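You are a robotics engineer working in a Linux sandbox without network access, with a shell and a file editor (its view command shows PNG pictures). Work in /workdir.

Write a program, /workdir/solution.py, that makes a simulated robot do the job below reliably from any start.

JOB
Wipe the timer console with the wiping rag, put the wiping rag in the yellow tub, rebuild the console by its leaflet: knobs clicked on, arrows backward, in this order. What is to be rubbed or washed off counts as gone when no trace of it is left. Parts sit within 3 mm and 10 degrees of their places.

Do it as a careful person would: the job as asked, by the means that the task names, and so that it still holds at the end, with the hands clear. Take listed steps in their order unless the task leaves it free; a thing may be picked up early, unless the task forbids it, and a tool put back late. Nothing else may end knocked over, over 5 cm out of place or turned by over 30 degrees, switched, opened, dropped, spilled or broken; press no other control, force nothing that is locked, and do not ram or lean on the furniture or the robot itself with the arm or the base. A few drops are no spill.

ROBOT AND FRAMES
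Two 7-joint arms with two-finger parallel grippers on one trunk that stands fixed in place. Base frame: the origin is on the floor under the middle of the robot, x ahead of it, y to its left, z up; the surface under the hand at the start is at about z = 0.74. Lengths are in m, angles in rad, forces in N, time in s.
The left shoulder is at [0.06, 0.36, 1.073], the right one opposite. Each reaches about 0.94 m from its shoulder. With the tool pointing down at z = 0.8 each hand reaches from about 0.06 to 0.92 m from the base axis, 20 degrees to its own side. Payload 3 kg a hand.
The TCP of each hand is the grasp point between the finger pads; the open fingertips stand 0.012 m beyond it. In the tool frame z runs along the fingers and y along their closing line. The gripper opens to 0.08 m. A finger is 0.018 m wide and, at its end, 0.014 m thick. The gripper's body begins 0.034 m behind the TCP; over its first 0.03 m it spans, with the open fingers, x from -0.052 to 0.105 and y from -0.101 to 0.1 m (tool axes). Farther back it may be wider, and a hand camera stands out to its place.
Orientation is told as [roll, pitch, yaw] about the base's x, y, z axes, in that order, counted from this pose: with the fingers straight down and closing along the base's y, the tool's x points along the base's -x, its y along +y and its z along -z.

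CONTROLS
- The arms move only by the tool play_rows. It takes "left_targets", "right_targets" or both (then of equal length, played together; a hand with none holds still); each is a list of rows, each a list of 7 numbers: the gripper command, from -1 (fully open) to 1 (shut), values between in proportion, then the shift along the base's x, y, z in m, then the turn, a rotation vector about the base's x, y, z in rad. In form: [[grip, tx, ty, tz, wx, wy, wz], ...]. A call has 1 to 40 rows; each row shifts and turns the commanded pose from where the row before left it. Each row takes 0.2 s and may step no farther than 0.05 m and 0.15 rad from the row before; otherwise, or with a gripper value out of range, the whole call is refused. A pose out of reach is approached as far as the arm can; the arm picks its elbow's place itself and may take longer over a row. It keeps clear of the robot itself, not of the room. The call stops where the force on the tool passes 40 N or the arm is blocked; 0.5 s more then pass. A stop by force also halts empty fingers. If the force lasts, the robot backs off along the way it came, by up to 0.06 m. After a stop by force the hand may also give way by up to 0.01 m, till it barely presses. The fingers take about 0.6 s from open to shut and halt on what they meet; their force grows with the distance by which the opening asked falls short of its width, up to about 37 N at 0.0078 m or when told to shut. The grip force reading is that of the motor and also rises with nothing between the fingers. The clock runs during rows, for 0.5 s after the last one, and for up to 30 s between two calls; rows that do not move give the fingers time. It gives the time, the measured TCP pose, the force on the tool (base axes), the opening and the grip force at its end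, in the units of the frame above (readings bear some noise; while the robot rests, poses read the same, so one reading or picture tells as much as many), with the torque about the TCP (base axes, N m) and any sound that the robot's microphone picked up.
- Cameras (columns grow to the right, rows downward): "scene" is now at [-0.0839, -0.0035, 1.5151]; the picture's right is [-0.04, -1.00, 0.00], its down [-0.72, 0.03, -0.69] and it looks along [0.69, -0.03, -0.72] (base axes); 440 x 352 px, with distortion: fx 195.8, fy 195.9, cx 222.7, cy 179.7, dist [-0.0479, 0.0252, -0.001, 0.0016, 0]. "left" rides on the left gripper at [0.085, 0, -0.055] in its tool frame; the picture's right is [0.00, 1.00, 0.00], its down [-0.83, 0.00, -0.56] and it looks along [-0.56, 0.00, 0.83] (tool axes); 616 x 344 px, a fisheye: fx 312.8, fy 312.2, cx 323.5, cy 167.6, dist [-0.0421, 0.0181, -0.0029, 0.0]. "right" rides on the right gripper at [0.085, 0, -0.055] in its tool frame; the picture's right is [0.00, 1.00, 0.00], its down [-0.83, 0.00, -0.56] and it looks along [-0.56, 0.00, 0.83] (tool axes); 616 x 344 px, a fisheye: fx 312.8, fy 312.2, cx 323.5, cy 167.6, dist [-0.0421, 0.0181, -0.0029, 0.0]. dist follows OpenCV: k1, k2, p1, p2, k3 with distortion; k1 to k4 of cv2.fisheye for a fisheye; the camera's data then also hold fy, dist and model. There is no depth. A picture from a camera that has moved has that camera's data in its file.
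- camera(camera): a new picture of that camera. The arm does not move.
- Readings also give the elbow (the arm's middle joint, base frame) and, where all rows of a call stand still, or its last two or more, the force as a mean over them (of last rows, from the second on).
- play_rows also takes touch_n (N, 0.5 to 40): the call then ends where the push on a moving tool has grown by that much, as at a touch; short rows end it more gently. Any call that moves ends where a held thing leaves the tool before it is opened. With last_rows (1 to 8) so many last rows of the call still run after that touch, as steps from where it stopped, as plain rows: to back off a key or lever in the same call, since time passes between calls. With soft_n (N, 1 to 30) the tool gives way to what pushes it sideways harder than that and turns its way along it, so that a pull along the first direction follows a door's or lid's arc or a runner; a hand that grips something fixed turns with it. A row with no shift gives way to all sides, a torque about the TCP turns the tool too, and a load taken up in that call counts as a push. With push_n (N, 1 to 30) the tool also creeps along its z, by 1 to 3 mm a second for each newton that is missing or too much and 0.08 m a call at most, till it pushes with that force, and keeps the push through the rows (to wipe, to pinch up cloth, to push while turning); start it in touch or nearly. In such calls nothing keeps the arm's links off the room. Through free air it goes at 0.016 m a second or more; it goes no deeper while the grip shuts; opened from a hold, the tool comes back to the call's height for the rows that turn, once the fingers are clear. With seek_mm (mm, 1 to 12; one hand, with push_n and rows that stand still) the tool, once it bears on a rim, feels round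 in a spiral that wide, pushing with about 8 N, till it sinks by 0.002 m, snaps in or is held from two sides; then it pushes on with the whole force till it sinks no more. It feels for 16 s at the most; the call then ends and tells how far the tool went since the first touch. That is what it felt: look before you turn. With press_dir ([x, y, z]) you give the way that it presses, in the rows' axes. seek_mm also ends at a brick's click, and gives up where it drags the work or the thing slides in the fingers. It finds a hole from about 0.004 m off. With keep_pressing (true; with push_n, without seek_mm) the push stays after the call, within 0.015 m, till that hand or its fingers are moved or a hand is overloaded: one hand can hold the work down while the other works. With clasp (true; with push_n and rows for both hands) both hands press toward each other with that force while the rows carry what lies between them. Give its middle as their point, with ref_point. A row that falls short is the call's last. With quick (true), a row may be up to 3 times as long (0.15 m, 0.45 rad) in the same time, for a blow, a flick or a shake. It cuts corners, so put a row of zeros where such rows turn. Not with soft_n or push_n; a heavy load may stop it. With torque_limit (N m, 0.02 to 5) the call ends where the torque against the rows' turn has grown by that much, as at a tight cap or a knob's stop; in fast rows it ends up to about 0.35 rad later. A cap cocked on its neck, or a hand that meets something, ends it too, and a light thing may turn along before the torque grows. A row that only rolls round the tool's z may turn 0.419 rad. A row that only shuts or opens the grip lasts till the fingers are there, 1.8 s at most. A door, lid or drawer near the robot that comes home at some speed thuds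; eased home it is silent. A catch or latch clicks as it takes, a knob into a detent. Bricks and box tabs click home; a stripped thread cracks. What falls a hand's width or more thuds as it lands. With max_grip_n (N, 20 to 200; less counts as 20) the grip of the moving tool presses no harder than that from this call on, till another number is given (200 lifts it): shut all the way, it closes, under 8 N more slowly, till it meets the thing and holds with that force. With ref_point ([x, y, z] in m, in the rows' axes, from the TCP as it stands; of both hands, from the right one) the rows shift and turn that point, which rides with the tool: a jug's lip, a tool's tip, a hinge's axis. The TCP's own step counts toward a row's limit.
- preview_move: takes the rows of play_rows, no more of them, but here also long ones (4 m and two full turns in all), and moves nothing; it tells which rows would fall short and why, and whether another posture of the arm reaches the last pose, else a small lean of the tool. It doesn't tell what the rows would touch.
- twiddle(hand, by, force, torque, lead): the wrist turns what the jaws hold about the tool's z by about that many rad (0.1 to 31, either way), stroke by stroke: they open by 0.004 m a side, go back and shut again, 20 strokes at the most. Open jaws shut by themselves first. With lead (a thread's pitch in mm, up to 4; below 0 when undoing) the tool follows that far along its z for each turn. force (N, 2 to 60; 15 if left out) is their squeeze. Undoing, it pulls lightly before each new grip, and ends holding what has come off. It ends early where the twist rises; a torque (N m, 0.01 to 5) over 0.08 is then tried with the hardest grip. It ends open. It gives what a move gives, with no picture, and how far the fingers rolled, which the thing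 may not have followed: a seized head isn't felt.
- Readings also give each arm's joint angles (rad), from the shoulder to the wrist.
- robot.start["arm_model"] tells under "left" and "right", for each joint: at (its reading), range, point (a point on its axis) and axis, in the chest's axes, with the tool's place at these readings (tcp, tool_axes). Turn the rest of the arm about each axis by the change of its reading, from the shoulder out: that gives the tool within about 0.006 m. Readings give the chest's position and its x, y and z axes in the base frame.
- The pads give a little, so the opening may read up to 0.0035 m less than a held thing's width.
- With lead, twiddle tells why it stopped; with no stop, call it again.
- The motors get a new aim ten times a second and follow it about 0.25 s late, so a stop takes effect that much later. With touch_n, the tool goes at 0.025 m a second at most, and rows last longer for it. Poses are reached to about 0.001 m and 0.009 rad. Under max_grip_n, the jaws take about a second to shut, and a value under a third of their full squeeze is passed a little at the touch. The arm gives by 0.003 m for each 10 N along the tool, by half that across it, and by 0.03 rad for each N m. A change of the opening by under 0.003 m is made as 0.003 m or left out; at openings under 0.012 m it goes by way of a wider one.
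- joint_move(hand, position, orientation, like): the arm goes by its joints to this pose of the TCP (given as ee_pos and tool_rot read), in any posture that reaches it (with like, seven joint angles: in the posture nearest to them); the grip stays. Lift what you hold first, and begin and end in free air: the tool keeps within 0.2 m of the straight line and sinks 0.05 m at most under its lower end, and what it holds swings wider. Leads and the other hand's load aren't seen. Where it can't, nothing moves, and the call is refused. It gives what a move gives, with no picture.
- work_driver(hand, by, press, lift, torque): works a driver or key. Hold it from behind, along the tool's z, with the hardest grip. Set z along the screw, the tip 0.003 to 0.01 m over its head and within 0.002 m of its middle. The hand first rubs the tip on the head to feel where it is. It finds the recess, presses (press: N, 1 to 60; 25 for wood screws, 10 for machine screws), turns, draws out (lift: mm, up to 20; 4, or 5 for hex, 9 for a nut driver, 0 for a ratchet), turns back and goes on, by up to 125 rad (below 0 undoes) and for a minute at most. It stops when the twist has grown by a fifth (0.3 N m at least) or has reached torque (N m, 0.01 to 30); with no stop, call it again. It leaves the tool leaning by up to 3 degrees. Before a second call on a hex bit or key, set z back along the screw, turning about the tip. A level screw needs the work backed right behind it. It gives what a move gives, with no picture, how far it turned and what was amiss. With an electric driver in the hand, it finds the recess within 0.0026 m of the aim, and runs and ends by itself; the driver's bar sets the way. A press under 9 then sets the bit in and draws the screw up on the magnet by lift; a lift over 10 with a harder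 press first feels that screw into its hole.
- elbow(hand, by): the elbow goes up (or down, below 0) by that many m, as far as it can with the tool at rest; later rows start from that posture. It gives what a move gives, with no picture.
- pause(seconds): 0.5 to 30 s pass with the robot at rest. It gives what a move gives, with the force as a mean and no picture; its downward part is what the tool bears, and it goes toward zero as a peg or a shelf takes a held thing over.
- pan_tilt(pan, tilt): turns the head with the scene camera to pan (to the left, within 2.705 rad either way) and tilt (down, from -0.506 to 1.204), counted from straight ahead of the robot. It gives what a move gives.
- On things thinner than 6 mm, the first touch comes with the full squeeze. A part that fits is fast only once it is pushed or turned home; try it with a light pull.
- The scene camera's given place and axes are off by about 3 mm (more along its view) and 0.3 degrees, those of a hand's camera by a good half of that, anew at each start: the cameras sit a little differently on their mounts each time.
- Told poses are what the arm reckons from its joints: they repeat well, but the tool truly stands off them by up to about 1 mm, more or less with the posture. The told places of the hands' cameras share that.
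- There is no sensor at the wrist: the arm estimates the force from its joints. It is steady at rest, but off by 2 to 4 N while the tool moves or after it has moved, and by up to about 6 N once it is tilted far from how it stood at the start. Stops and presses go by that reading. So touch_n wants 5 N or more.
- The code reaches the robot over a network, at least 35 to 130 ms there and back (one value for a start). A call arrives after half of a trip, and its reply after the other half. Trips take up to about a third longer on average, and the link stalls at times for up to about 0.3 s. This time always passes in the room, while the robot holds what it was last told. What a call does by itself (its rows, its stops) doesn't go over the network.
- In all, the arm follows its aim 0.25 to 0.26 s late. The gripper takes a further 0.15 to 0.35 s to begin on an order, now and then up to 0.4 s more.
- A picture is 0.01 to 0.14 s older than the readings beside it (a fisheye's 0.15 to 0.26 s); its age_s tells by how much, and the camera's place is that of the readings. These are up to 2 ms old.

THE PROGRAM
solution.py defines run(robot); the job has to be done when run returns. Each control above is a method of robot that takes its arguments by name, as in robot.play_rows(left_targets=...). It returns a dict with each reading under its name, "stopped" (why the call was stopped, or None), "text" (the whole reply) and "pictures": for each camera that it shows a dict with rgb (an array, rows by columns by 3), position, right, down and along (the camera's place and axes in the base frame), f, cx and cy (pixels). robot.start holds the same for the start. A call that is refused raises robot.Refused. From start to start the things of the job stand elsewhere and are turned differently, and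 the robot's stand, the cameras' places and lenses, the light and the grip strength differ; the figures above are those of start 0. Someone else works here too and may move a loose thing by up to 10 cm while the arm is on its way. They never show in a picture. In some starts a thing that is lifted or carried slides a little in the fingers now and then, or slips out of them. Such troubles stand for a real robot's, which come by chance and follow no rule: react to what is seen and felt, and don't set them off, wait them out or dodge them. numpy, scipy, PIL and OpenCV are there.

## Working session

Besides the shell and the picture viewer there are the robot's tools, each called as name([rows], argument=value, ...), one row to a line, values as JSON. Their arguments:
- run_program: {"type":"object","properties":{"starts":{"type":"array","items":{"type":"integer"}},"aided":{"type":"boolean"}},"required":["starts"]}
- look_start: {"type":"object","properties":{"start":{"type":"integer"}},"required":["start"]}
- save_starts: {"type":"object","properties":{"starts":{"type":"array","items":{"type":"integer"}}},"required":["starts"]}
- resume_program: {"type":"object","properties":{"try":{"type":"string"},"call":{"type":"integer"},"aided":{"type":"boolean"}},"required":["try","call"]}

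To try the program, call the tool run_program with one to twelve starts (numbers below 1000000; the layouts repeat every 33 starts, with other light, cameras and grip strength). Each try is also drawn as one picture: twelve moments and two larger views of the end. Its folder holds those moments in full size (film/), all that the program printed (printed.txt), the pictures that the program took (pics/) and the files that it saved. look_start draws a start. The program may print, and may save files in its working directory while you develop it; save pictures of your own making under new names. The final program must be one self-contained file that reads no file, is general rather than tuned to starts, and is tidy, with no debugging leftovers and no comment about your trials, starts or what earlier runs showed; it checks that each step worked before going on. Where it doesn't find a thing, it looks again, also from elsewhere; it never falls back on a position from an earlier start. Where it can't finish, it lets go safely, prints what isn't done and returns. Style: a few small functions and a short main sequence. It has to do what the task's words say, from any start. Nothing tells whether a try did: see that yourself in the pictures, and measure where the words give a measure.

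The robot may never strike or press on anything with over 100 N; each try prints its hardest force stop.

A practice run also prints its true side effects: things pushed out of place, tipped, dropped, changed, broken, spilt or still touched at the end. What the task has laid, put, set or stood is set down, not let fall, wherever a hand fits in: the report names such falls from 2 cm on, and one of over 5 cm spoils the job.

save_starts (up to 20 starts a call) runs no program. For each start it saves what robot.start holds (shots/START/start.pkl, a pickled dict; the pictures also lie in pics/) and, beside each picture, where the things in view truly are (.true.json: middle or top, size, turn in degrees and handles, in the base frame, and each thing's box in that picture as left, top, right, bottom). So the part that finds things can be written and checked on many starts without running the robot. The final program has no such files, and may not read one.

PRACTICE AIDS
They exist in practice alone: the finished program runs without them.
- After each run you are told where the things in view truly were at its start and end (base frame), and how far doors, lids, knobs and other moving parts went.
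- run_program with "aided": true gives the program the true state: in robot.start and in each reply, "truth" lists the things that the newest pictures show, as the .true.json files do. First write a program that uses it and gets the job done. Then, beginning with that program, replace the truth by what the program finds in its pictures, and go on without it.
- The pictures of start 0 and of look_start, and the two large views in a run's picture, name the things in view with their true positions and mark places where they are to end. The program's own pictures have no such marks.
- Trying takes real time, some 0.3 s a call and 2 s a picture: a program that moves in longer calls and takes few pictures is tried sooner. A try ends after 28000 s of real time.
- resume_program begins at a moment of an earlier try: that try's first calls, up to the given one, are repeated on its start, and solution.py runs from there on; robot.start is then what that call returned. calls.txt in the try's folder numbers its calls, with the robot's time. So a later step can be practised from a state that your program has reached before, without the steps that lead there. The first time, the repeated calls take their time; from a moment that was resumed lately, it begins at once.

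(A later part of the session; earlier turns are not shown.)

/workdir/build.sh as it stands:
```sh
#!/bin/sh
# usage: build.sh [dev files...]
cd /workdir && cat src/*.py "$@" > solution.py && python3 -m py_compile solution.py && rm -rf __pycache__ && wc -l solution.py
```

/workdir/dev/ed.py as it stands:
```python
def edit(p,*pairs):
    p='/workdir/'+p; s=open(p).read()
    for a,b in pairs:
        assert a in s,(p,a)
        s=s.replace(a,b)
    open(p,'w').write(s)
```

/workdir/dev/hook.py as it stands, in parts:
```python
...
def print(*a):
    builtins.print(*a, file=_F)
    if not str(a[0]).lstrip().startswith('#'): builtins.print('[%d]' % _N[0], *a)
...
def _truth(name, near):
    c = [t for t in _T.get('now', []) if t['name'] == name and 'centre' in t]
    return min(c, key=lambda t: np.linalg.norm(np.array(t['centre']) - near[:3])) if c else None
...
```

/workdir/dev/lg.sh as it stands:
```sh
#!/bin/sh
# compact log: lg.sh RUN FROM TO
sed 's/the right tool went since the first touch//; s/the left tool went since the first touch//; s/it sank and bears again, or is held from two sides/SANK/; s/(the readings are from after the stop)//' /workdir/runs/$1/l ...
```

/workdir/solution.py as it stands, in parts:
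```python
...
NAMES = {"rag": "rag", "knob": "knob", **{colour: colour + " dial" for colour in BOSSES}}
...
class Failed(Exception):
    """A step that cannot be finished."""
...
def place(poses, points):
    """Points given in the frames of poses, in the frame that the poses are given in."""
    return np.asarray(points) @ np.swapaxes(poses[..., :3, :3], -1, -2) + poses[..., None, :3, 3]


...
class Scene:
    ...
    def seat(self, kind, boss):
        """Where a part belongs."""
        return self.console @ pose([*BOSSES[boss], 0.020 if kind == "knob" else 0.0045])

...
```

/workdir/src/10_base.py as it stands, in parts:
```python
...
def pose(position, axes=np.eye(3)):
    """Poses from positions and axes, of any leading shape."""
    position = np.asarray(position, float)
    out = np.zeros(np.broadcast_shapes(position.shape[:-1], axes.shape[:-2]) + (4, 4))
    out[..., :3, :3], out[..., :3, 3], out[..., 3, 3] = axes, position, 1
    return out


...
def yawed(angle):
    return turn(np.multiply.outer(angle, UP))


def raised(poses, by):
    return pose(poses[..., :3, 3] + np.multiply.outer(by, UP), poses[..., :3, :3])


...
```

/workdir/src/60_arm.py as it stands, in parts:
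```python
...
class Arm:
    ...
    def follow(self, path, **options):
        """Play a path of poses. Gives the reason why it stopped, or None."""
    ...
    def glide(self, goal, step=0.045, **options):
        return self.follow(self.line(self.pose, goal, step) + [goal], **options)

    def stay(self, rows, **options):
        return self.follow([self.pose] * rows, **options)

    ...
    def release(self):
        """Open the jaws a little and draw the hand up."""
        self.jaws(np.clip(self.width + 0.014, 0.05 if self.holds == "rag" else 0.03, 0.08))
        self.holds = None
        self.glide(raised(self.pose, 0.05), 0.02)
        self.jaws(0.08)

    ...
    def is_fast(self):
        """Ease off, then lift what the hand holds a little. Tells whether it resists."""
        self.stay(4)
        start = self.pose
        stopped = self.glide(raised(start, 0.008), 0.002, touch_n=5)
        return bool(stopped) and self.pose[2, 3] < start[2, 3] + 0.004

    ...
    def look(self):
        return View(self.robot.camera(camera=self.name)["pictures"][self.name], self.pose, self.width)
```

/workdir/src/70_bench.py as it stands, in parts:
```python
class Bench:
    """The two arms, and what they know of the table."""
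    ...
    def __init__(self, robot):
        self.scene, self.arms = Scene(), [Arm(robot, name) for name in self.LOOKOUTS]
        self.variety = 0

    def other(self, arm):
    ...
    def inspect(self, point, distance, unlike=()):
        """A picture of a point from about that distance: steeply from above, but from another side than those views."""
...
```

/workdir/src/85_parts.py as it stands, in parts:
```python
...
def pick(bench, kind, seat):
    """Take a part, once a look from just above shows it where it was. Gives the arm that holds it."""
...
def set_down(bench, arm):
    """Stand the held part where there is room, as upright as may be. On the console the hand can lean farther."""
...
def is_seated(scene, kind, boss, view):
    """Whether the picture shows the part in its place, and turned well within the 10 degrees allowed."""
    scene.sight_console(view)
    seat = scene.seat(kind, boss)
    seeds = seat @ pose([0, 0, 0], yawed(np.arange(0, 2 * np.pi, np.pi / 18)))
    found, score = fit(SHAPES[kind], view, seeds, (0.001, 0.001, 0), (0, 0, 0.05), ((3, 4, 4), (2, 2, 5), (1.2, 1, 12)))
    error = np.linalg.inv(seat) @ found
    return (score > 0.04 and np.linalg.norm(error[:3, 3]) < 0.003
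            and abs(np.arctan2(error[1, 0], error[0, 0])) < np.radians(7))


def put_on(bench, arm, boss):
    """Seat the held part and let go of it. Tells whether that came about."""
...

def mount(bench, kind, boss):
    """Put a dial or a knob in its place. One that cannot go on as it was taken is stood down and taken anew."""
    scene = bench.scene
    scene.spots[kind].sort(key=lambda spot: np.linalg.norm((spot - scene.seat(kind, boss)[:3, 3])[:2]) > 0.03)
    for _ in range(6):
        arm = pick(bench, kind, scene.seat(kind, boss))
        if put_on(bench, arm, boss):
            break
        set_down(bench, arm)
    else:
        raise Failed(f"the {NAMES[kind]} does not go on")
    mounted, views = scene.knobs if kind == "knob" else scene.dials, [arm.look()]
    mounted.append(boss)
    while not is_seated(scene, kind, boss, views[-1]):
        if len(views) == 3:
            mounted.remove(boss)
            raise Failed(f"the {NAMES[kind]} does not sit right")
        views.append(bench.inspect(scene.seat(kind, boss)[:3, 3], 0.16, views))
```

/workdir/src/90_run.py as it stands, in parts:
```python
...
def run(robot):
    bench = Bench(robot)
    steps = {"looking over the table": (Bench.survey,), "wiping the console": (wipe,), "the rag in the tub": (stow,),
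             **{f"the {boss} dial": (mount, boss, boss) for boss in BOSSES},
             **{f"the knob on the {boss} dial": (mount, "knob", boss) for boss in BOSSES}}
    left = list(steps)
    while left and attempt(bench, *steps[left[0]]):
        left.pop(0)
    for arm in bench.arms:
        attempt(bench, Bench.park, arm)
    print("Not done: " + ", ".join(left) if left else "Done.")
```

```bash
cd /workdir; dev/lg.sh 024_start128 0 999 260
```

```text
#11 tub [0.235, 0.052, 0.235, 0.222, 0.18] [0.622 0.213]
#11 survey True [0.638, -0.2, 0.792] yaw -90 tilt 0 | err [-1.9, -1.0, 0.0] yaw 0 truetilt 0 {'red': [[0.64, -0.33]], 'green': [[0.64, -0.24]], 'blue': [[0.65, -0.15]], 'knob': [[0.64, -0.24], [0.85, -0.15], [0.96, -0.72], [0.93, 0.39], [0.37, 0.23], [0.96, -0
#15 console [0.408] [0.639, -0.201, 0.792] yaw -90 tilt 0 | err [-0.9, -2.0, 0.0] yaw 0 truetilt 0
#15 seated knob green False [0.408, 0.19] [0.645, -0.241, 0.812] yaw -90 tilt 0 | err [-0.6, -1.9, -0.0] yaw 9 truetilt 0
#18 locate knob [0.189] [0.646, -0.24, 0.812] yaw -98 tilt 0 | err [0.0, -1.3, -0.0] yaw 1 truetilt 0
#21 locate knob [0.19, 0.19] [0.646, -0.24, 0.812] yaw -98 tilt 0 | err [-0.2, -1.0, -0.0] yaw 1 truetilt 0
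 #25 t413 r {'touch_n': 8} [0.646, -0.2403, 0.8209] F [0.4, -0.8, 1.0] w 0.0436 
#26 GRIP right knob [0.646, -0.2403, 0.8208] yaw -8 pitch 0 roll 0 w 0.0115 slant 0
mount: the console is not where it was
 #31 t420 r {} [0.4509, -0.0985, 0.8148] F [0.7, 0.3, -6.1] w 0.0119 the force on the tool passed its limit at 49 N 
 #32 t422 r {'touch_n': 6} [0.4513, -0.0987, 0.8148] F [0.5, -0.3, -6.3] w 0.0119 TOUCH
#35 SET DOWN [0.4505, -0.099, 0.865] yaw 74 pitch -0 roll 0 tilt 0
#46 tub [0.201, 0.051, 0.234, 0.247, 0.211] [0.624 0.208]
#46 survey True [0.409, -0.101, 0.787] yaw -6 tilt 3 | err [-3.1, -0.7, 2.4] yaw -0 truetilt 3 {'red': [[0.53, -0.11]], 'green': [[0.45, -0.1]], 'blue': [[0.37, -0.09]], 'knob': [[0.85, -0.15], [0.45, -0.1], [0.34, -0.37], [0.33, -0.85], [0.53, -0.15], [0.29, 
#49 locate knob [0.171] [0.45, -0.098, 0.811] yaw -15 tilt 0 | err [-0.8, 0.1, 3.5] yaw 1 truetilt 3
#52 locate knob [0.163, 0.163] [0.451, -0.096, 0.811] yaw -15 tilt 0 | err [0.3, 2.0, 3.5] yaw 1 truetilt 3
 #56 t458 l {'touch_n': 8} [0.4516, -0.0964, 0.8202] F [0.2, -0.5, 0.5] w 0.0436 
#57 GRIP left knob [0.4515, -0.0963, 0.8202] yaw -105 pitch -0 roll -0 w 0.0115 slant 0
#59 console [0.172] [0.411, -0.143, 0.787] yaw 1 tilt 3 | err [-0.9, -34.5, -53.6] yaw -2 truetilt 6
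#59 in_hand knob [0.015] moved [11.3, -3.8, 6.8] [0.446, -0.087, 0.862] yaw -6 tilt 3 | err [-2.5, 13.6, -2.5] yaw 1 truetilt 6
#61 console [0.097] [0.421, -0.202, 0.787] yaw 5 tilt 3 | err [2.7, -40.8, -59.6] yaw -5 truetilt 6
#61 in_hand knob [0.011] moved [0.8, -0.0, 0.2] [0.45, -0.135, 0.869] yaw 1 tilt 2 | err [-4.1, 13.8, -2.1] yaw -0 truetilt 6
mount: the console is not where it was
 #66 t468 l {} [0.4376, 0.0563, 0.8245] F [-0.6, -0.1, -4.6] w 0.0119 the force on the tool passed its limit at 48 N 
 #67 t469 l {'touch_n': 6} [0.4375, 0.0561, 0.8245] F [-0.4, -0.2, -6.6] w 0.0119 TOUCH
#70 SET DOWN [0.4368, 0.0555, 0.8749] yaw -90 pitch -0 roll 0 tilt 2
#81 tub [0.245, 0.179, 0.17, 0.04, 0.199] [0.625 0.22 ]
#81 survey True [0.398, 0.039, 0.796] yaw 9 tilt 5 | err [-3.8, -3.3, 5.8] yaw 1 truetilt 6 {'red': [[0.52, 0.06]], 'green': [[0.44, 0.06]], 'blue': [[0.35, 0.03]], 'knob': [[0.44, 0.05], [0.85, -0.15], [0.28, 0.03], [0.32, -0.39], [0.31, -0.08], [0.31, 0.16]]
#84 locate knob [0.145, 0.069, 0.094, 0.124] [0.437, 0.054, 0.821] yaw -0 tilt 0 | err [-0.8, -0.1, 7.1] yaw 1 truetilt 6
#87 locate knob [0.159, 0.16] [0.439, 0.048, 0.821] yaw 1 tilt 0 | err [0.8, -5.8, 7.1] yaw 2 truetilt 6
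 #92 t507 r {'touch_n': 8} [0.4383, 0.0485, 0.8303] F [-0.8, 0.5, -0.1] w 0.0436 
#93 GRIP right knob [0.4381, 0.0486, 0.8303] yaw 90 pitch 0 roll -0 w 0.0112 slant 0
mount: the console is not where it was
 #98 t514 r {'touch_n': 8} [0.4506, -0.1434, 0.8195] F [-0.6, 0.9, -6.3] w 0.0115 TOUCH
#112 tub [0.241, 0.051, 0.216, 0.199, 0.199] [0.624 0.232]
#112 survey True [0.409, -0.141, 0.787] yaw -5 tilt 3 | err [-4.1, -0.4, 2.5] yaw 1 truetilt 3 {'red': [[0.53, -0.15]], 'green': [[0.45, -0.14]], 'blue': [[0.37, -0.12]], 'knob': [[0.85, -0.15], [0.45, -0.14], [0.31, 0.17], [0.6, -0.16], [0.94, -0.64], [0.53, 
#115 locate knob [0.165, 0.069, 0.052, 0.053, 0.042, 0.063] [0.451, -0.139, 0.811] yaw -14 tilt 0 | err [-1.2, 0.0, 3.6] yaw 1 truetilt 3
#118 locate knob [0.166, 0.082] [0.452, -0.136, 0.811] yaw -15 tilt 0 | err [-0.0, 2.6, 3.6] yaw -0 truetilt 3
 #123 t553 l {'touch_n': 8} [0.4517, -0.1368, 0.8193] F [-0.7, 0.7, 0.8] w 0.0439 
#124 GRIP left knob [0.4518, -0.1368, 0.8194] yaw -105 pitch 0 roll 0 w 0.0115 slant 0
mount: the console is not where it was
 #129 t560 l {'touch_n': 8} [0.4507, 0.0443, 0.8237] F [0.4, -0.1, -6.6] w 0.0122 the force on the tool passed its limit at 49 N 
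#143 tub [0.249, 0.179, 0.201, 0.026, 0.21] [0.626 0.225]
#143 survey True [0.411, 0.029, 0.799] yaw 9 tilt 6 | err [-4.8, -1.1, 8.3] yaw 0 truetilt 6 {'red': [[0.54, 0.05]], 'green': [[0.45, 0.03]], 'blue': [[0.37, 0.02]], 'knob': [[0.86, -0.15], [0.45, 0.04], [0.31, -0.42], [0.32, 0.17], [0.43, -0.72], [0.91, -0.72
#146 locate knob [0.095, 0.079] None
#149 locate knob [0.054, 0.087, 0.047, 0.087, -0.017, -0.002] [0.852, -0.149, 0.756] yaw -83 tilt 90 | err [0.7, -1.0, -0.0] yaw -0 truetilt 92
#152 locate knob [0.116, 0.044] [0.851, -0.149, 0.756] yaw -82 tilt 91 | err [0.5, -0.5, -0.1] yaw 1 truetilt 92
 #157 t606 r {'touch_n': 8} [0.842, -0.1492, 0.7561] F [-1.6, 1.1, -2.3] w 0.0475 
#158 GRIP right knob [0.842, -0.1492, 0.7563] yaw -172 pitch 20 roll 0 w 0.0313 slant 111
#158 aim green None
 #162 t618 r {'touch_n': 6} [0.459, -0.1519, 0.7551] F [-0.8, -0.1, 0.7] w 0.031 TOUCH
#165 SET DOWN [0.4586, -0.1516, 0.8052] yaw 15 pitch 45 roll -0 tilt 65
#168 locate knob [0.153] [0.472, -0.154, 0.751] yaw 85 tilt 0 | err [0.1, -0.5, 0.0] yaw -1 truetilt 0
#171 locate knob [0.162, 0.162] [0.473, -0.154, 0.751] yaw 85 tilt 0 | err [0.6, 0.0, 0.0] yaw -1 truetilt 0
 #175 t637 r {'touch_n': 8} [0.473, -0.1538, 0.7598] F [-0.8, 0.6, 0.8] w 0.0439 
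#176 GRIP right knob [0.473, -0.1538, 0.7598] yaw 175 pitch 0 roll -0 w 0.0115 slant 0
#178 console [0.455] [0.415, 0.022, 0.799] yaw 9 tilt 6 | err [-0.6, -7.6, 8.3] yaw 0 truetilt 6
#178 in_hand knob [0.038] moved [1.6, -0.3, 1.4] [0.448, 0.038, 0.882] yaw 9 tilt 6 | err [0.7, -2.8, -1.1] yaw -0 truetilt 5
#178 aim green [0.4501, 0.0361, 0.8334] yaw 99 pitch 0 roll -6
 #180 t646 r {'touch_n': 7} [0.4505, 0.0365, 0.8462] F [-0.2, 2.9, -0.6] w 0.0115 TOUCH
 #181 t648 r {'push_n': 9} [0.4506, 0.0367, 0.8461] F [-2.6, 0.5, 8.6] w 0.0115 
 #182 t665 r {'push_n': 9, 'seek_mm': 4} [0.4467, 0.0368, 0.8456] F [-1.2, 0.1, 6.6] w 0.0115  : [-0.0038, 0.0003, -0.0005]
#185 console [0.445] [0.415, 0.026, 0.799] yaw 11 tilt 6 | err [-0.7, -7.4, 8.3] yaw -0 truetilt 6
#185 in_hand knob [0.035] moved [0.9, -0.2, 0.6] [0.452, 0.034, 0.883] yaw 9 tilt 9 | err [1.8, -2.8, -2.2] yaw 0 truetilt 5
#187 console [0.457] [0.415, 0.028, 0.799] yaw 11 tilt 6 | err [-1.0, -5.5, 8.3] yaw -0 truetilt 6
#187 in_hand knob [0.045] moved [-0.8, 0.4, -0.6] [0.45, 0.039, 0.883] yaw -170 tilt 10 | err [1.2, -2.5, -1.8] yaw -180 truetilt 9
#187 aim green None
 #191 t675 r {'touch_n': 6} [0.4504, -0.1549, 0.7596] F [0.0, -0.8, 2.3] w 0.0115 TOUCH
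#194 SET DOWN [0.4501, -0.1545, 0.8099] yaw 75 pitch -0 roll 0 tilt 1
#197 locate knob [0.165] [0.451, -0.155, 0.751] yaw -15 tilt 0 | err [1.0, -0.6, 0.0] yaw -0 truetilt 0
#200 locate knob [0.165, 0.165] [0.451, -0.155, 0.751] yaw -14 tilt 0 | err [1.0, -0.7, 0.0] yaw 1 truetilt 0
 #205 t691 r {'touch_n': 8} [0.451, -0.1548, 0.7599] F [-1.3, -0.2, 2.6] w 0.0439 
#206 GRIP right knob [0.4508, -0.1548, 0.7599] yaw 77 pitch -0 roll -0 w 0.0115 slant 0
#208 console [0.447] [0.415, 0.026, 0.799] yaw 11 tilt 6 | err [-0.6, -7.2, 8.3] yaw -0 truetilt 6
#208 in_hand knob [0.04] moved [1.8, -0.1, 0.9] [0.452, 0.039, 0.882] yaw -169 tilt 6 | err [1.0, -2.5, -0.7] yaw 180 truetilt 6
#208 aim green None
 #212 t701 r {'touch_n': 6} [0.4502, -0.1564, 0.7597] F [-0.9, 0.7, -0.4] w 0.0115 TOUCH
#215 SET DOWN [0.4505, -0.1563, 0.8094] yaw 75 pitch -0 roll 0 tilt 1
#218 locate knob [0.163] [0.451, -0.156, 0.751] yaw -14 tilt 0 | err [1.0, -1.0, 0.0] yaw 1 truetilt 0
#221 locate knob [0.166, 0.166] [0.451, -0.156, 0.751] yaw -14 tilt 0 | err [0.5, -1.0, 0.0] yaw 1 truetilt 0
 #225 t715 r {'touch_n': 8} [0.4504, -0.1558, 0.7603] F [0.3, -0.6, 0.8] w 0.0446 
#226 GRIP right knob [0.4504, -0.1556, 0.7603] yaw 76 pitch -0 roll 0 w 0.0115 slant 0
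#228 console [0.445] [0.415, 0.026, 0.799] yaw 11 tilt 6 | err [-0.5, -7.3, 8.3] yaw -0 truetilt 6
#228 in_hand knob [0.038] moved [3.0, -0.3, 1.4] [0.453, 0.036, 0.881] yaw -169 tilt 6 | err [0.6, -3.0, -1.0] yaw 180 truetilt 6
#228 aim green None
 #232 t724 r {'touch_n': 6} [0.4504, -0.155, 0.7603] F [-0.5, 0.1, -1.1] w 0.0115 TOUCH
#235 SET DOWN [0.4503, -0.1548, 0.8102] yaw 75 pitch 0 roll 0 tilt 1
#238 locate knob [0.168] [0.451, -0.156, 0.751] yaw -14 tilt 0 | err [0.8, -1.5, 0.0] yaw 0 truetilt 0
#241 locate knob [0.161, 0.161] [0.451, -0.155, 0.751] yaw -14 tilt 0 | err [0.6, -1.3, 0.0] yaw 0 truetilt 0
 #245 t738 r {'touch_n': 8} [0.4509, -0.1551, 0.7607] F [-1.6, 0.5, 0.9] w 0.0439 
#246 GRIP right knob [0.4508, -0.1551, 0.7607] yaw 76 pitch 0 roll 0 w 0.0115 slant 0
#248 console [0.442] [0.415, 0.026, 0.799] yaw 11 tilt 6 | err [-0.8, -6.9, 8.3] yaw -0 truetilt 6
#248 in_hand knob [0.039] moved [2.9, -0.1, 1.6] [0.453, 0.036, 0.881] yaw 11 tilt 6 | err [0.6, -3.0, -0.8] yaw 1 truetilt 6
#248 aim green [0.4496, 0.0416, 0.8337] yaw 101 pitch -1 roll -6
 #250 t745 r {'touch_n': 7} [0.4492, 0.0414, 0.847] F [-1.1, 0.4, 0.7] w 0.0115 TOUCH
 #251 t747 r {'push_n': 9} [0.4493, 0.0416, 0.8469] F [-2.9, -1.4, 7.7] w 0.0115 
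 #252 t764 r {'push_n': 9, 'seek_mm': 4} [0.4501, 0.0426, 0.8473] F [-6.1, -1.5, 8.1] w 0.0115  : [0.0008, 0.0009, 0.0003]
#255 console [0.444] [0.419, 0.027, 0.799] yaw 10 tilt 6 | err [-0.1, -6.9, 7.3] yaw 0 truetilt 6
#255 in_hand knob [0.043] moved [0.3, -0.1, -0.0] [0.451, 0.038, 0.883] yaw -169 tilt 6 | err [1.3, -3.6, -0.9] yaw 180 truetilt 5
#255 aim green None
 #259 t772 r {'touch_n': 6} [0.4508, -0.1528, 0.7604] F [-1.0, -0.1, 0.8] w 0.0115 TOUCH
#262 SET DOWN [0.4504, -0.1527, 0.8103] yaw 75 pitch 0 roll -0 tilt 2
#265 locate knob [0.175] [0.451, -0.153, 0.751] yaw -14 tilt 0 | err [0.2, -0.6, 0.0] yaw 1 truetilt 0
#268 locate knob [0.161, 0.161] [0.451, -0.153, 0.751] yaw -15 tilt 0 | err [0.1, -0.9, 0.0] yaw -0 truetilt 0
 #272 t788 r {'touch_n': 8} [0.4507, -0.1527, 0.7601] F [1.2, 0.6, 1.5] w 0.0436 
#273 GRIP right knob [0.4506, -0.1528, 0.7601] yaw 75 pitch 0 roll 0 w 0.0115 slant -0
#275 console [0.439] [0.419, 0.028, 0.799] yaw 10 tilt 6 | err [-0.3, -6.3, 7.3] yaw 0 truetilt 6
#275 in_hand knob [0.037] moved [1.5, -0.1, 2.1] [0.457, 0.038, 0.881] yaw 10 tilt 6 | err [0.7, -2.5, -2.2] yaw 0 truetilt 6
#275 aim green [0.4533, 0.0419, 0.8341] yaw 100 pitch 0 roll -6
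 #277 t796 r {'touch_n': 7} [0.4526, 0.0421, 0.8466] F [0.7, 2.2, -1.2] w 0.0115 TOUCH
 #278 t798 r {'push_n': 9} [0.4527, 0.0423, 0.8465] F [-1.0, 1.0, 7.2] w 0.0115 
 #279 t815 r {'push_n': 9, 'seek_mm': 4} [0.4521, 0.0429, 0.8468] F [-6.0, -0.4, 8.9] w 0.0115  : [-0.0007, 0.0009, 0.0002]
#282 console [0.451] [0.42, 0.029, 0.799] yaw 10 tilt 6 | err [-0.2, -7.2, 7.3] yaw 0 truetilt 6
#282 in_hand knob [0.041] moved [0.0, -0.1, 0.0] [0.454, 0.041, 0.883] yaw -169 tilt 6 | err [1.2, -1.5, -2.4] yaw 180 truetilt 5
#282 aim green None
 #286 t824 r {'touch_n': 6} [0.4498, -0.1545, 0.7602] F [-0.5, 1.0, -0.1] w 0.0115 TOUCH
#289 SET DOWN [0.45, -0.1544, 0.8103] yaw 75 pitch 0 roll 0 tilt 0
mount: the knob does not go on
#300 tub [0.194, 0.032, 0.197, 0.243, 0.167] [0.626 0.226]
#300 survey True [0.416, 0.034, 0.798] yaw 10 tilt 5 | err [-4.2, -1.7, 5.8] yaw 0 truetilt 6 {'red': [[0.54, 0.06]], 'green': [[0.45, 0.04]], 'blue': [[0.37, 0.03]], 'knob': [[0.45, 0.05], [0.45, -0.16], [0.96, -0.72], [0.93, -0.8], [0.43, -0.72], [0.96, -0.4
#303 locate knob [0.151, 0.092] [0.456, 0.047, 0.824] yaw 2 tilt 0 | err [0.1, -1.6, 7.9] yaw 1 truetilt 6
#306 locate knob [0.132, 0.076] [0.455, 0.054, 0.824] yaw 1 tilt 0 | err [-1.0, 4.7, 7.9] yaw 0 truetilt 6
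 #311 t862 l {'touch_n': 8} [0.4553, 0.0537, 0.8332] F [0.6, -0.3, 0.5] w 0.0436 
#312 GRIP left knob [0.4552, 0.0538, 0.8333] yaw -89 pitch 0 roll 0 w 0.0112 slant 0
#314 console [0.136] [0.433, -0.004, 0.798] yaw 15 tilt 5 | err [6.0, -29.3, -45.2] yaw -4 truetilt 14
#314 in_hand knob [0.016] moved [1.5, 1.0, 15.2] [0.454, 0.049, 0.866] yaw 10 tilt 5 | err [-1.3, 6.8, -5.8] yaw 0 truetilt 14
#316 console [0.084] [0.452, -0.047, 0.798] yaw 17 tilt 5 | err [8.2, -40.6, -54.2] yaw -6 truetilt 21
#316 in_hand knob [0.087] moved [-17.5, -1.7, 12.4] [0.472, -0.006, 0.869] yaw 15 tilt 7 | err [1.7, -12.9, -15.9] yaw 2 truetilt 20
#318 console [0.086] [0.461, -0.085, 0.798] yaw 15 tilt 5 | err [4.6, -61.6, -63.2] yaw -9 truetilt 24
#318 in_hand knob [0.039] moved [2.0, 0.3, 2.2] [0.487, -0.028, 0.879] yaw 17 tilt 6 | err [3.3, -14.8, -13.5] yaw 2 truetilt 24
#320 console [0.087] [0.46, -0.122, 0.798] yaw 12 tilt 5 | err [-2.5, -62.0, -64.2] yaw -8 truetilt 28
#320 in_hand knob [0.051] moved [-0.5, -0.2, -0.7] [0.496, -0.07, 0.881] yaw -165 tilt 5 | err [2.7, -15.9, -11.7] yaw -176 truetilt 28
#320 aim green None
 #324 t875 l {'touch_n': 6} [0.4518, -0.2996, 0.8202] F [0.4, 1.6, -4.3] w 0.0115 TOUCH
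#327 SET DOWN [0.4513, -0.2986, 0.8699] yaw -90 pitch -5 roll -0 tilt 0
#330 locate knob [0.049, 0.05, 0.039, 0.055, 0.013, 0.033] [0.457, -0.328, 0.756] yaw 47 tilt 91 | err [5.4, -24.1, -51.1] yaw 48 truetilt 3
#333 locate knob [-0.008, 0.008, 0.012, 0.008, 0.012, 0.013, 0.017] None
#336 locate knob [0.074, 0.074, 0.077, 0.068, 0.102, 0.123] [0.357, -0.364, 0.756] yaw 92 tilt 91 | err [-95.5, -59.6, -51.1] yaw 93 truetilt 3
mount: the right hand did not get to its place
mount: the right hand did not get to its place
#351 tub [0.238, 0.024, 0.232, 0.19, 0.179] [0.624 0.231]
#351 survey True [0.412, -0.318, 0.789] yaw 9 tilt 3 | err [-3.1, -1.7, 3.8] yaw -0 truetilt 3 {'red': [[0.53, -0.29]], 'green': [[0.45, -0.3]], 'blue': [[0.37, -0.31]], 'knob': [[0.45, -0.16], [0.45, -0.3], [0.98, 0.65], [0.96, -0.73], [0.52, -0.82], [0.95, -
#355 locate knob [0.18] [0.452, -0.306, 0.812] yaw -0 tilt 0 | err [0.0, -2.2, 5.1] yaw 1 truetilt 3
#359 locate knob [0.174, 0.09] [0.452, -0.301, 0.812] yaw 0 tilt 0 | err [0.1, 2.7, 5.1] yaw 1 truetilt 3
 #364 t958 l {'touch_n': 8} [0.4521, -0.3014, 0.8201] F [-0.2, 1.6, 0.9] w 0.0439 
#365 GRIP left knob [0.4516, -0.3016, 0.8202] yaw -90 pitch -0 roll -0 w 0.0115 slant 0
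#367 console [0.182] [0.426, -0.362, 0.789] yaw 17 tilt 3 | err [7.9, -37.0, -53.2] yaw -1 truetilt 6
#367 in_hand knob [0.005] moved [0.1, 6.2, 0.5] [0.456, -0.304, 0.87] yaw 9 tilt 3 | err [5.2, 3.3, 3.4] yaw 0 truetilt 6
#367 aim green None
 #369 t964 l {} [0.4444, -0.0262, 0.8268] F [0.4, -1.6, -6.0] w 0.0119 the force on the tool passed its limit at 40 N 
mount: the left hand did not get to its place
 #372 t966 l {'touch_n': 8} [0.4469, -0.028, 0.8264] F [-0.7, 0.9, -5.9] w 0.0119 the force on the tool passed its limit at 49 N 
False
calls 375 pictures 84 lowest elbow 1.1271 cpu 66
```

```bash
cd /workdir; cat > dev/t_redo.py <<'E'

def _kn(L, tag):
    L.stay(4); L.look(); p = L.pose[:3, 3]; t = _truth('timer knob', p); c = _truth('timer console', p)
    print(tag, np.round(p, 4), L.reading['right_force'], L.reading['right_ft_torque'], t and (t['centre'], t['yaw']), c and (c['centre'], c['yaw'], c['tilt']))
def _main(robot):
    b = Bench(robot); R, L = b.arms; R.opening = 0.0; R.holds = 'knob'
    P = R.pose; _kn(R, 'start')
    print('fast', R.is_fast()); _kn(R, 'after')
    for z in (0.002, 0.004, 0.008): R.glide(raised(P, z), 0.002); _kn(R, z)
    R.glide(P, 0.002); _kn(R, 'down')
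    for a in (0.08, 0.16, 0.24):
        print(R.follow([pose(P[:3, 3], yawed(x) @ P[:3, :3]) for x in np.linspace(a - 0.06, a, 4)], torque_limit=0.4)); _kn(R, a)
    R.release(); _kn(R, 'end')
E
./build.sh dev/hook.py dev/t_redo.py
```

```text
1379 solution.py
```

resume_program(try="runs/023_start128", call=214, aided=true)

```text
start 128: the program ran to its end; ended at 406 s after 32 calls; force stops 0; side effects: none; picture: runs/025_start128/film.png
truly, at the start (base frame, m): wiping rag middle [0.67, 0.422, 0.756], its own corners [[0.74, 0.397, 0.742], [0.743, 0.475, 0.755], [0.601, 0.444, 0.741], [0.694, 0.432, 0.76]], 23% lying open; timer console middle [0.64, -0.2, 0.785], turned -90.0 degrees; rag tub top [0.624, 0.21, 0.744], turned -95.0 degrees; blue dial middle [0.832, -0.08, 0.754], turned -5.0 degrees; green dial middle [0.805, 0.064, 0.756], turned 110.0 degrees; red dial middle [0.772, -0.246, 0.756], turned -24.0 degrees; timer knob middle [0.851, -0.148, 0.756], turned -83.0 degrees; timer knob middle [0.852, -0.445, 0.751], turned 165.0 degrees; timer knob middle [0.788, -0.51, 0.758], turned -76.0 degrees; yellow tub middle [0.624, 0.21, 0.767], turned -95.0 degrees; yellow t-shirt middle [0.876, 0.256, 0.775], its own corners (two of the hem, then the upper outer ends) [[0.971, 0.27, 0.742], [0.885, 0.29, 0.742], [0.799, 0.323, 0.741], [0.915, 0.169, 0.741]], the middle of its top edge [0.79, 0.206, 0.749], 22% lying open; console parts board middle [0.695, -0.2, 0.753], turned -90.0 degrees
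truly, at the end (base frame, m): wiping rag middle [0.632, 0.215, 0.764], its own corners [[0.679, 0.172, 0.745], [0.694, 0.228, 0.759], [0.627, 0.218, 0.745], [0.663, 0.199, 0.775]], 16% lying open; timer console middle [0.64, -0.199, 0.785], turned -90.0 degrees; rag tub top [0.624, 0.21, 0.744], turned -95.0 degrees; blue dial middle [0.646, -0.154, 0.796], turned -90.0 degrees; green dial middle [0.646, -0.239, 0.796], turned -90.0 degrees; red dial middle [0.646, -0.325, 0.796], turned -89.0 degrees; timer knob middle [0.851, -0.148, 0.756], turned -83.0 degrees; timer knob middle [0.646, -0.239, 0.812], turned -99.0 degrees; timer knob middle [0.646, -0.324, 0.812], turned -89.0 degrees; console parts board middle [0.695, -0.2, 0.753], turned -90.0 degrees; console leaflet middle [0.97, -0.2, 0.873], turned -90.0 degrees; teal t-shirt middle [0.789, -0.608, 0.769], its own corners (two of the hem, then the upper outer ends) [[0.844, -0.592, 0.741], [0.831, -0.655, 0.741], [0.797, -0.708, 0.742], [0.744, -0.592, 0.741]], the middle of its top edge [0.794, -0.662, 0.767], 21% lying open; door middle [0.2, 0.872, 0.999], turned to 0.0 degrees (shut 0.0, open 100.0)
truly, parts that move: door turns from 0 (shut) to 100 (open) degrees: 0 at the start, 0 to 0 on the way, 0 at the end
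[2] start [ 0.6464 -0.2407  0.8214] [-0.7, 1.5, 0.3] [-0.25, -0.22, -0.02] ([0.646, -0.239, 0.812], -99.0) ([0.64, -0.199, 0.785], -90.0, 0)
[4] fast True
[6] after [ 0.6461 -0.2408  0.8214] [0.2, 2.6, 0.0] [-0.38, -0.24, -0.07] ([0.646, -0.239, 0.812], -99.0) ([0.64, -0.199, 0.785], -90.0, 0)
[9] 0.002 [ 0.6464 -0.2408  0.8215] [0.3, 2.3, -6.1] [-0.32, -0.35, -0.13] ([0.646, -0.239, 0.812], -99.0) ([0.64, -0.199, 0.785], -90.0, 0)
[12] 0.004 [ 0.6462 -0.2409  0.8255] [0.9, 1.7, -8.4] [-0.31, 0.0, -0.19] ([0.646, -0.239, 0.816], -99.0) ([0.64, -0.2, 0.788], -90.0, 1)
[15] 0.008 [ 0.6467 -0.2406  0.8291] [-0.7, 2.2, -10.5] [-0.14, -0.34, -0.22] ([0.646, -0.239, 0.82], -99.0) ([0.64, -0.2, 0.792], -90.0, 1)
[18] down [ 0.6467 -0.241   0.8221] [-0.3, -0.1, -6.1] [-0.1, -0.12, -0.08] ([0.647, -0.239, 0.813], -99.0) ([0.641, -0.2, 0.786], -90.0, 0)
[19] None
[21] 0.08 [ 0.6465 -0.2406  0.8217] [0.6, -1.2, -7.0] [-0.18, -0.04, -0.36] ([0.646, -0.239, 0.812], -99.0) ([0.64, -0.199, 0.785], -90.0, 0)
[22] None
[24] 0.16 [ 0.6462 -0.2408  0.822 ] [1.3, 1.0, -5.5] [-0.1, 0.07, -0.34] ([0.646, -0.239, 0.812], -99.0) ([0.64, -0.199, 0.785], -90.0, 0)
[25] None
[27] 0.24 [ 0.6465 -0.2407  0.822 ] [0.6, -0.7, -1.5] [-0.09, 0.01, -0.35] ([0.646, -0.239, 0.812], -99.0) ([0.64, -0.199, 0.785], -90.0, 0)
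[32] end [ 0.6458 -0.2407  0.8723] [-0.2, -0.8, 0.3] [-0.09, -0.13, -0.1] ([0.646, -0.239, 0.812], -99.0) ([0.64, -0.199, 0.785], -90.0, 0)
[32] calls 32 pictures 10 lowest elbow 1.301 cpu 2
```

```bash
cd /workdir; python3 - <<'E'
import sys; sys.path.insert(0,'dev')
from ed import edit
s=open('src/85_parts.py').read()
a=s.index('def mount(')
s=s[:a]+'''def fetch_and_seat(bench, kind, boss):
    """A part that cannot go on as it was taken is stood down and taken anew. Gives the arm that seated it."""
    scene = bench.scene
    scene.spots[kind].sort(key=lambda spot: np.linalg.norm((spot - scene.seat(kind, boss)[:3, 3])[:2]) > 0.03)
    for _ in range(6):
        arm = pick(bench, kind, scene.seat(kind, boss))
        if put_on(bench, arm, boss):
            return arm
        set_down(bench, arm)
    raise Failed(f"the {NAMES[kind]} does not go on")


def mount(bench, kind, boss):
    """Put a dial or a knob in its place, and see that it sits right."""
    scene, views = bench.scene, []
    mounted = scene.knobs if kind == "knob" else scene.dials
    if boss not in mounted:
        views.append(fetch_and_seat(bench, kind, boss).look())
        mounted.append(boss)
    while not (views and is_seated(scene, kind, boss, views[-1])):
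        if len(views) < 3:
            views.append(bench.inspect(scene.seat(kind, boss)[:3, 3], 0.16, views))
        elif kind == "knob":        # once clicked on it does not turn, and pulling it off would lift the console
            bench.amiss.append(f"the knob on the {boss} dial is on, but does not sit right")
            return
        else:
            mounted.remove(boss)
            raise Failed(f"the {NAMES[kind]} does not sit right")
'''
open('src/85_parts.py','w').write(s)
edit('src/85_parts.py',('''"""Whether the picture shows the part in its place, and turned well within the 10 degrees allowed."""''','''"""Whether the picture shows the part within 3 mm and 10 degrees of its place."""'''),("< np.radians(7))","< np.radians(10))"))
edit('src/70_bench.py',("        self.variety = 0\n","        self.variety, self.amiss = 0, []\n"))
edit('src/90_run.py',('''    print("Not done: " + ", ".join(left) if left else "Done.")''','''    print("Not done: " + "; ".join(bench.amiss + left) if bench.amiss or left else "Done.")'''))
E
./build.sh dev/hook.py; python3 -c "import ast;ast.parse(open('/workdir/solution.py').read())"
```

```text
1376 solution.py
```

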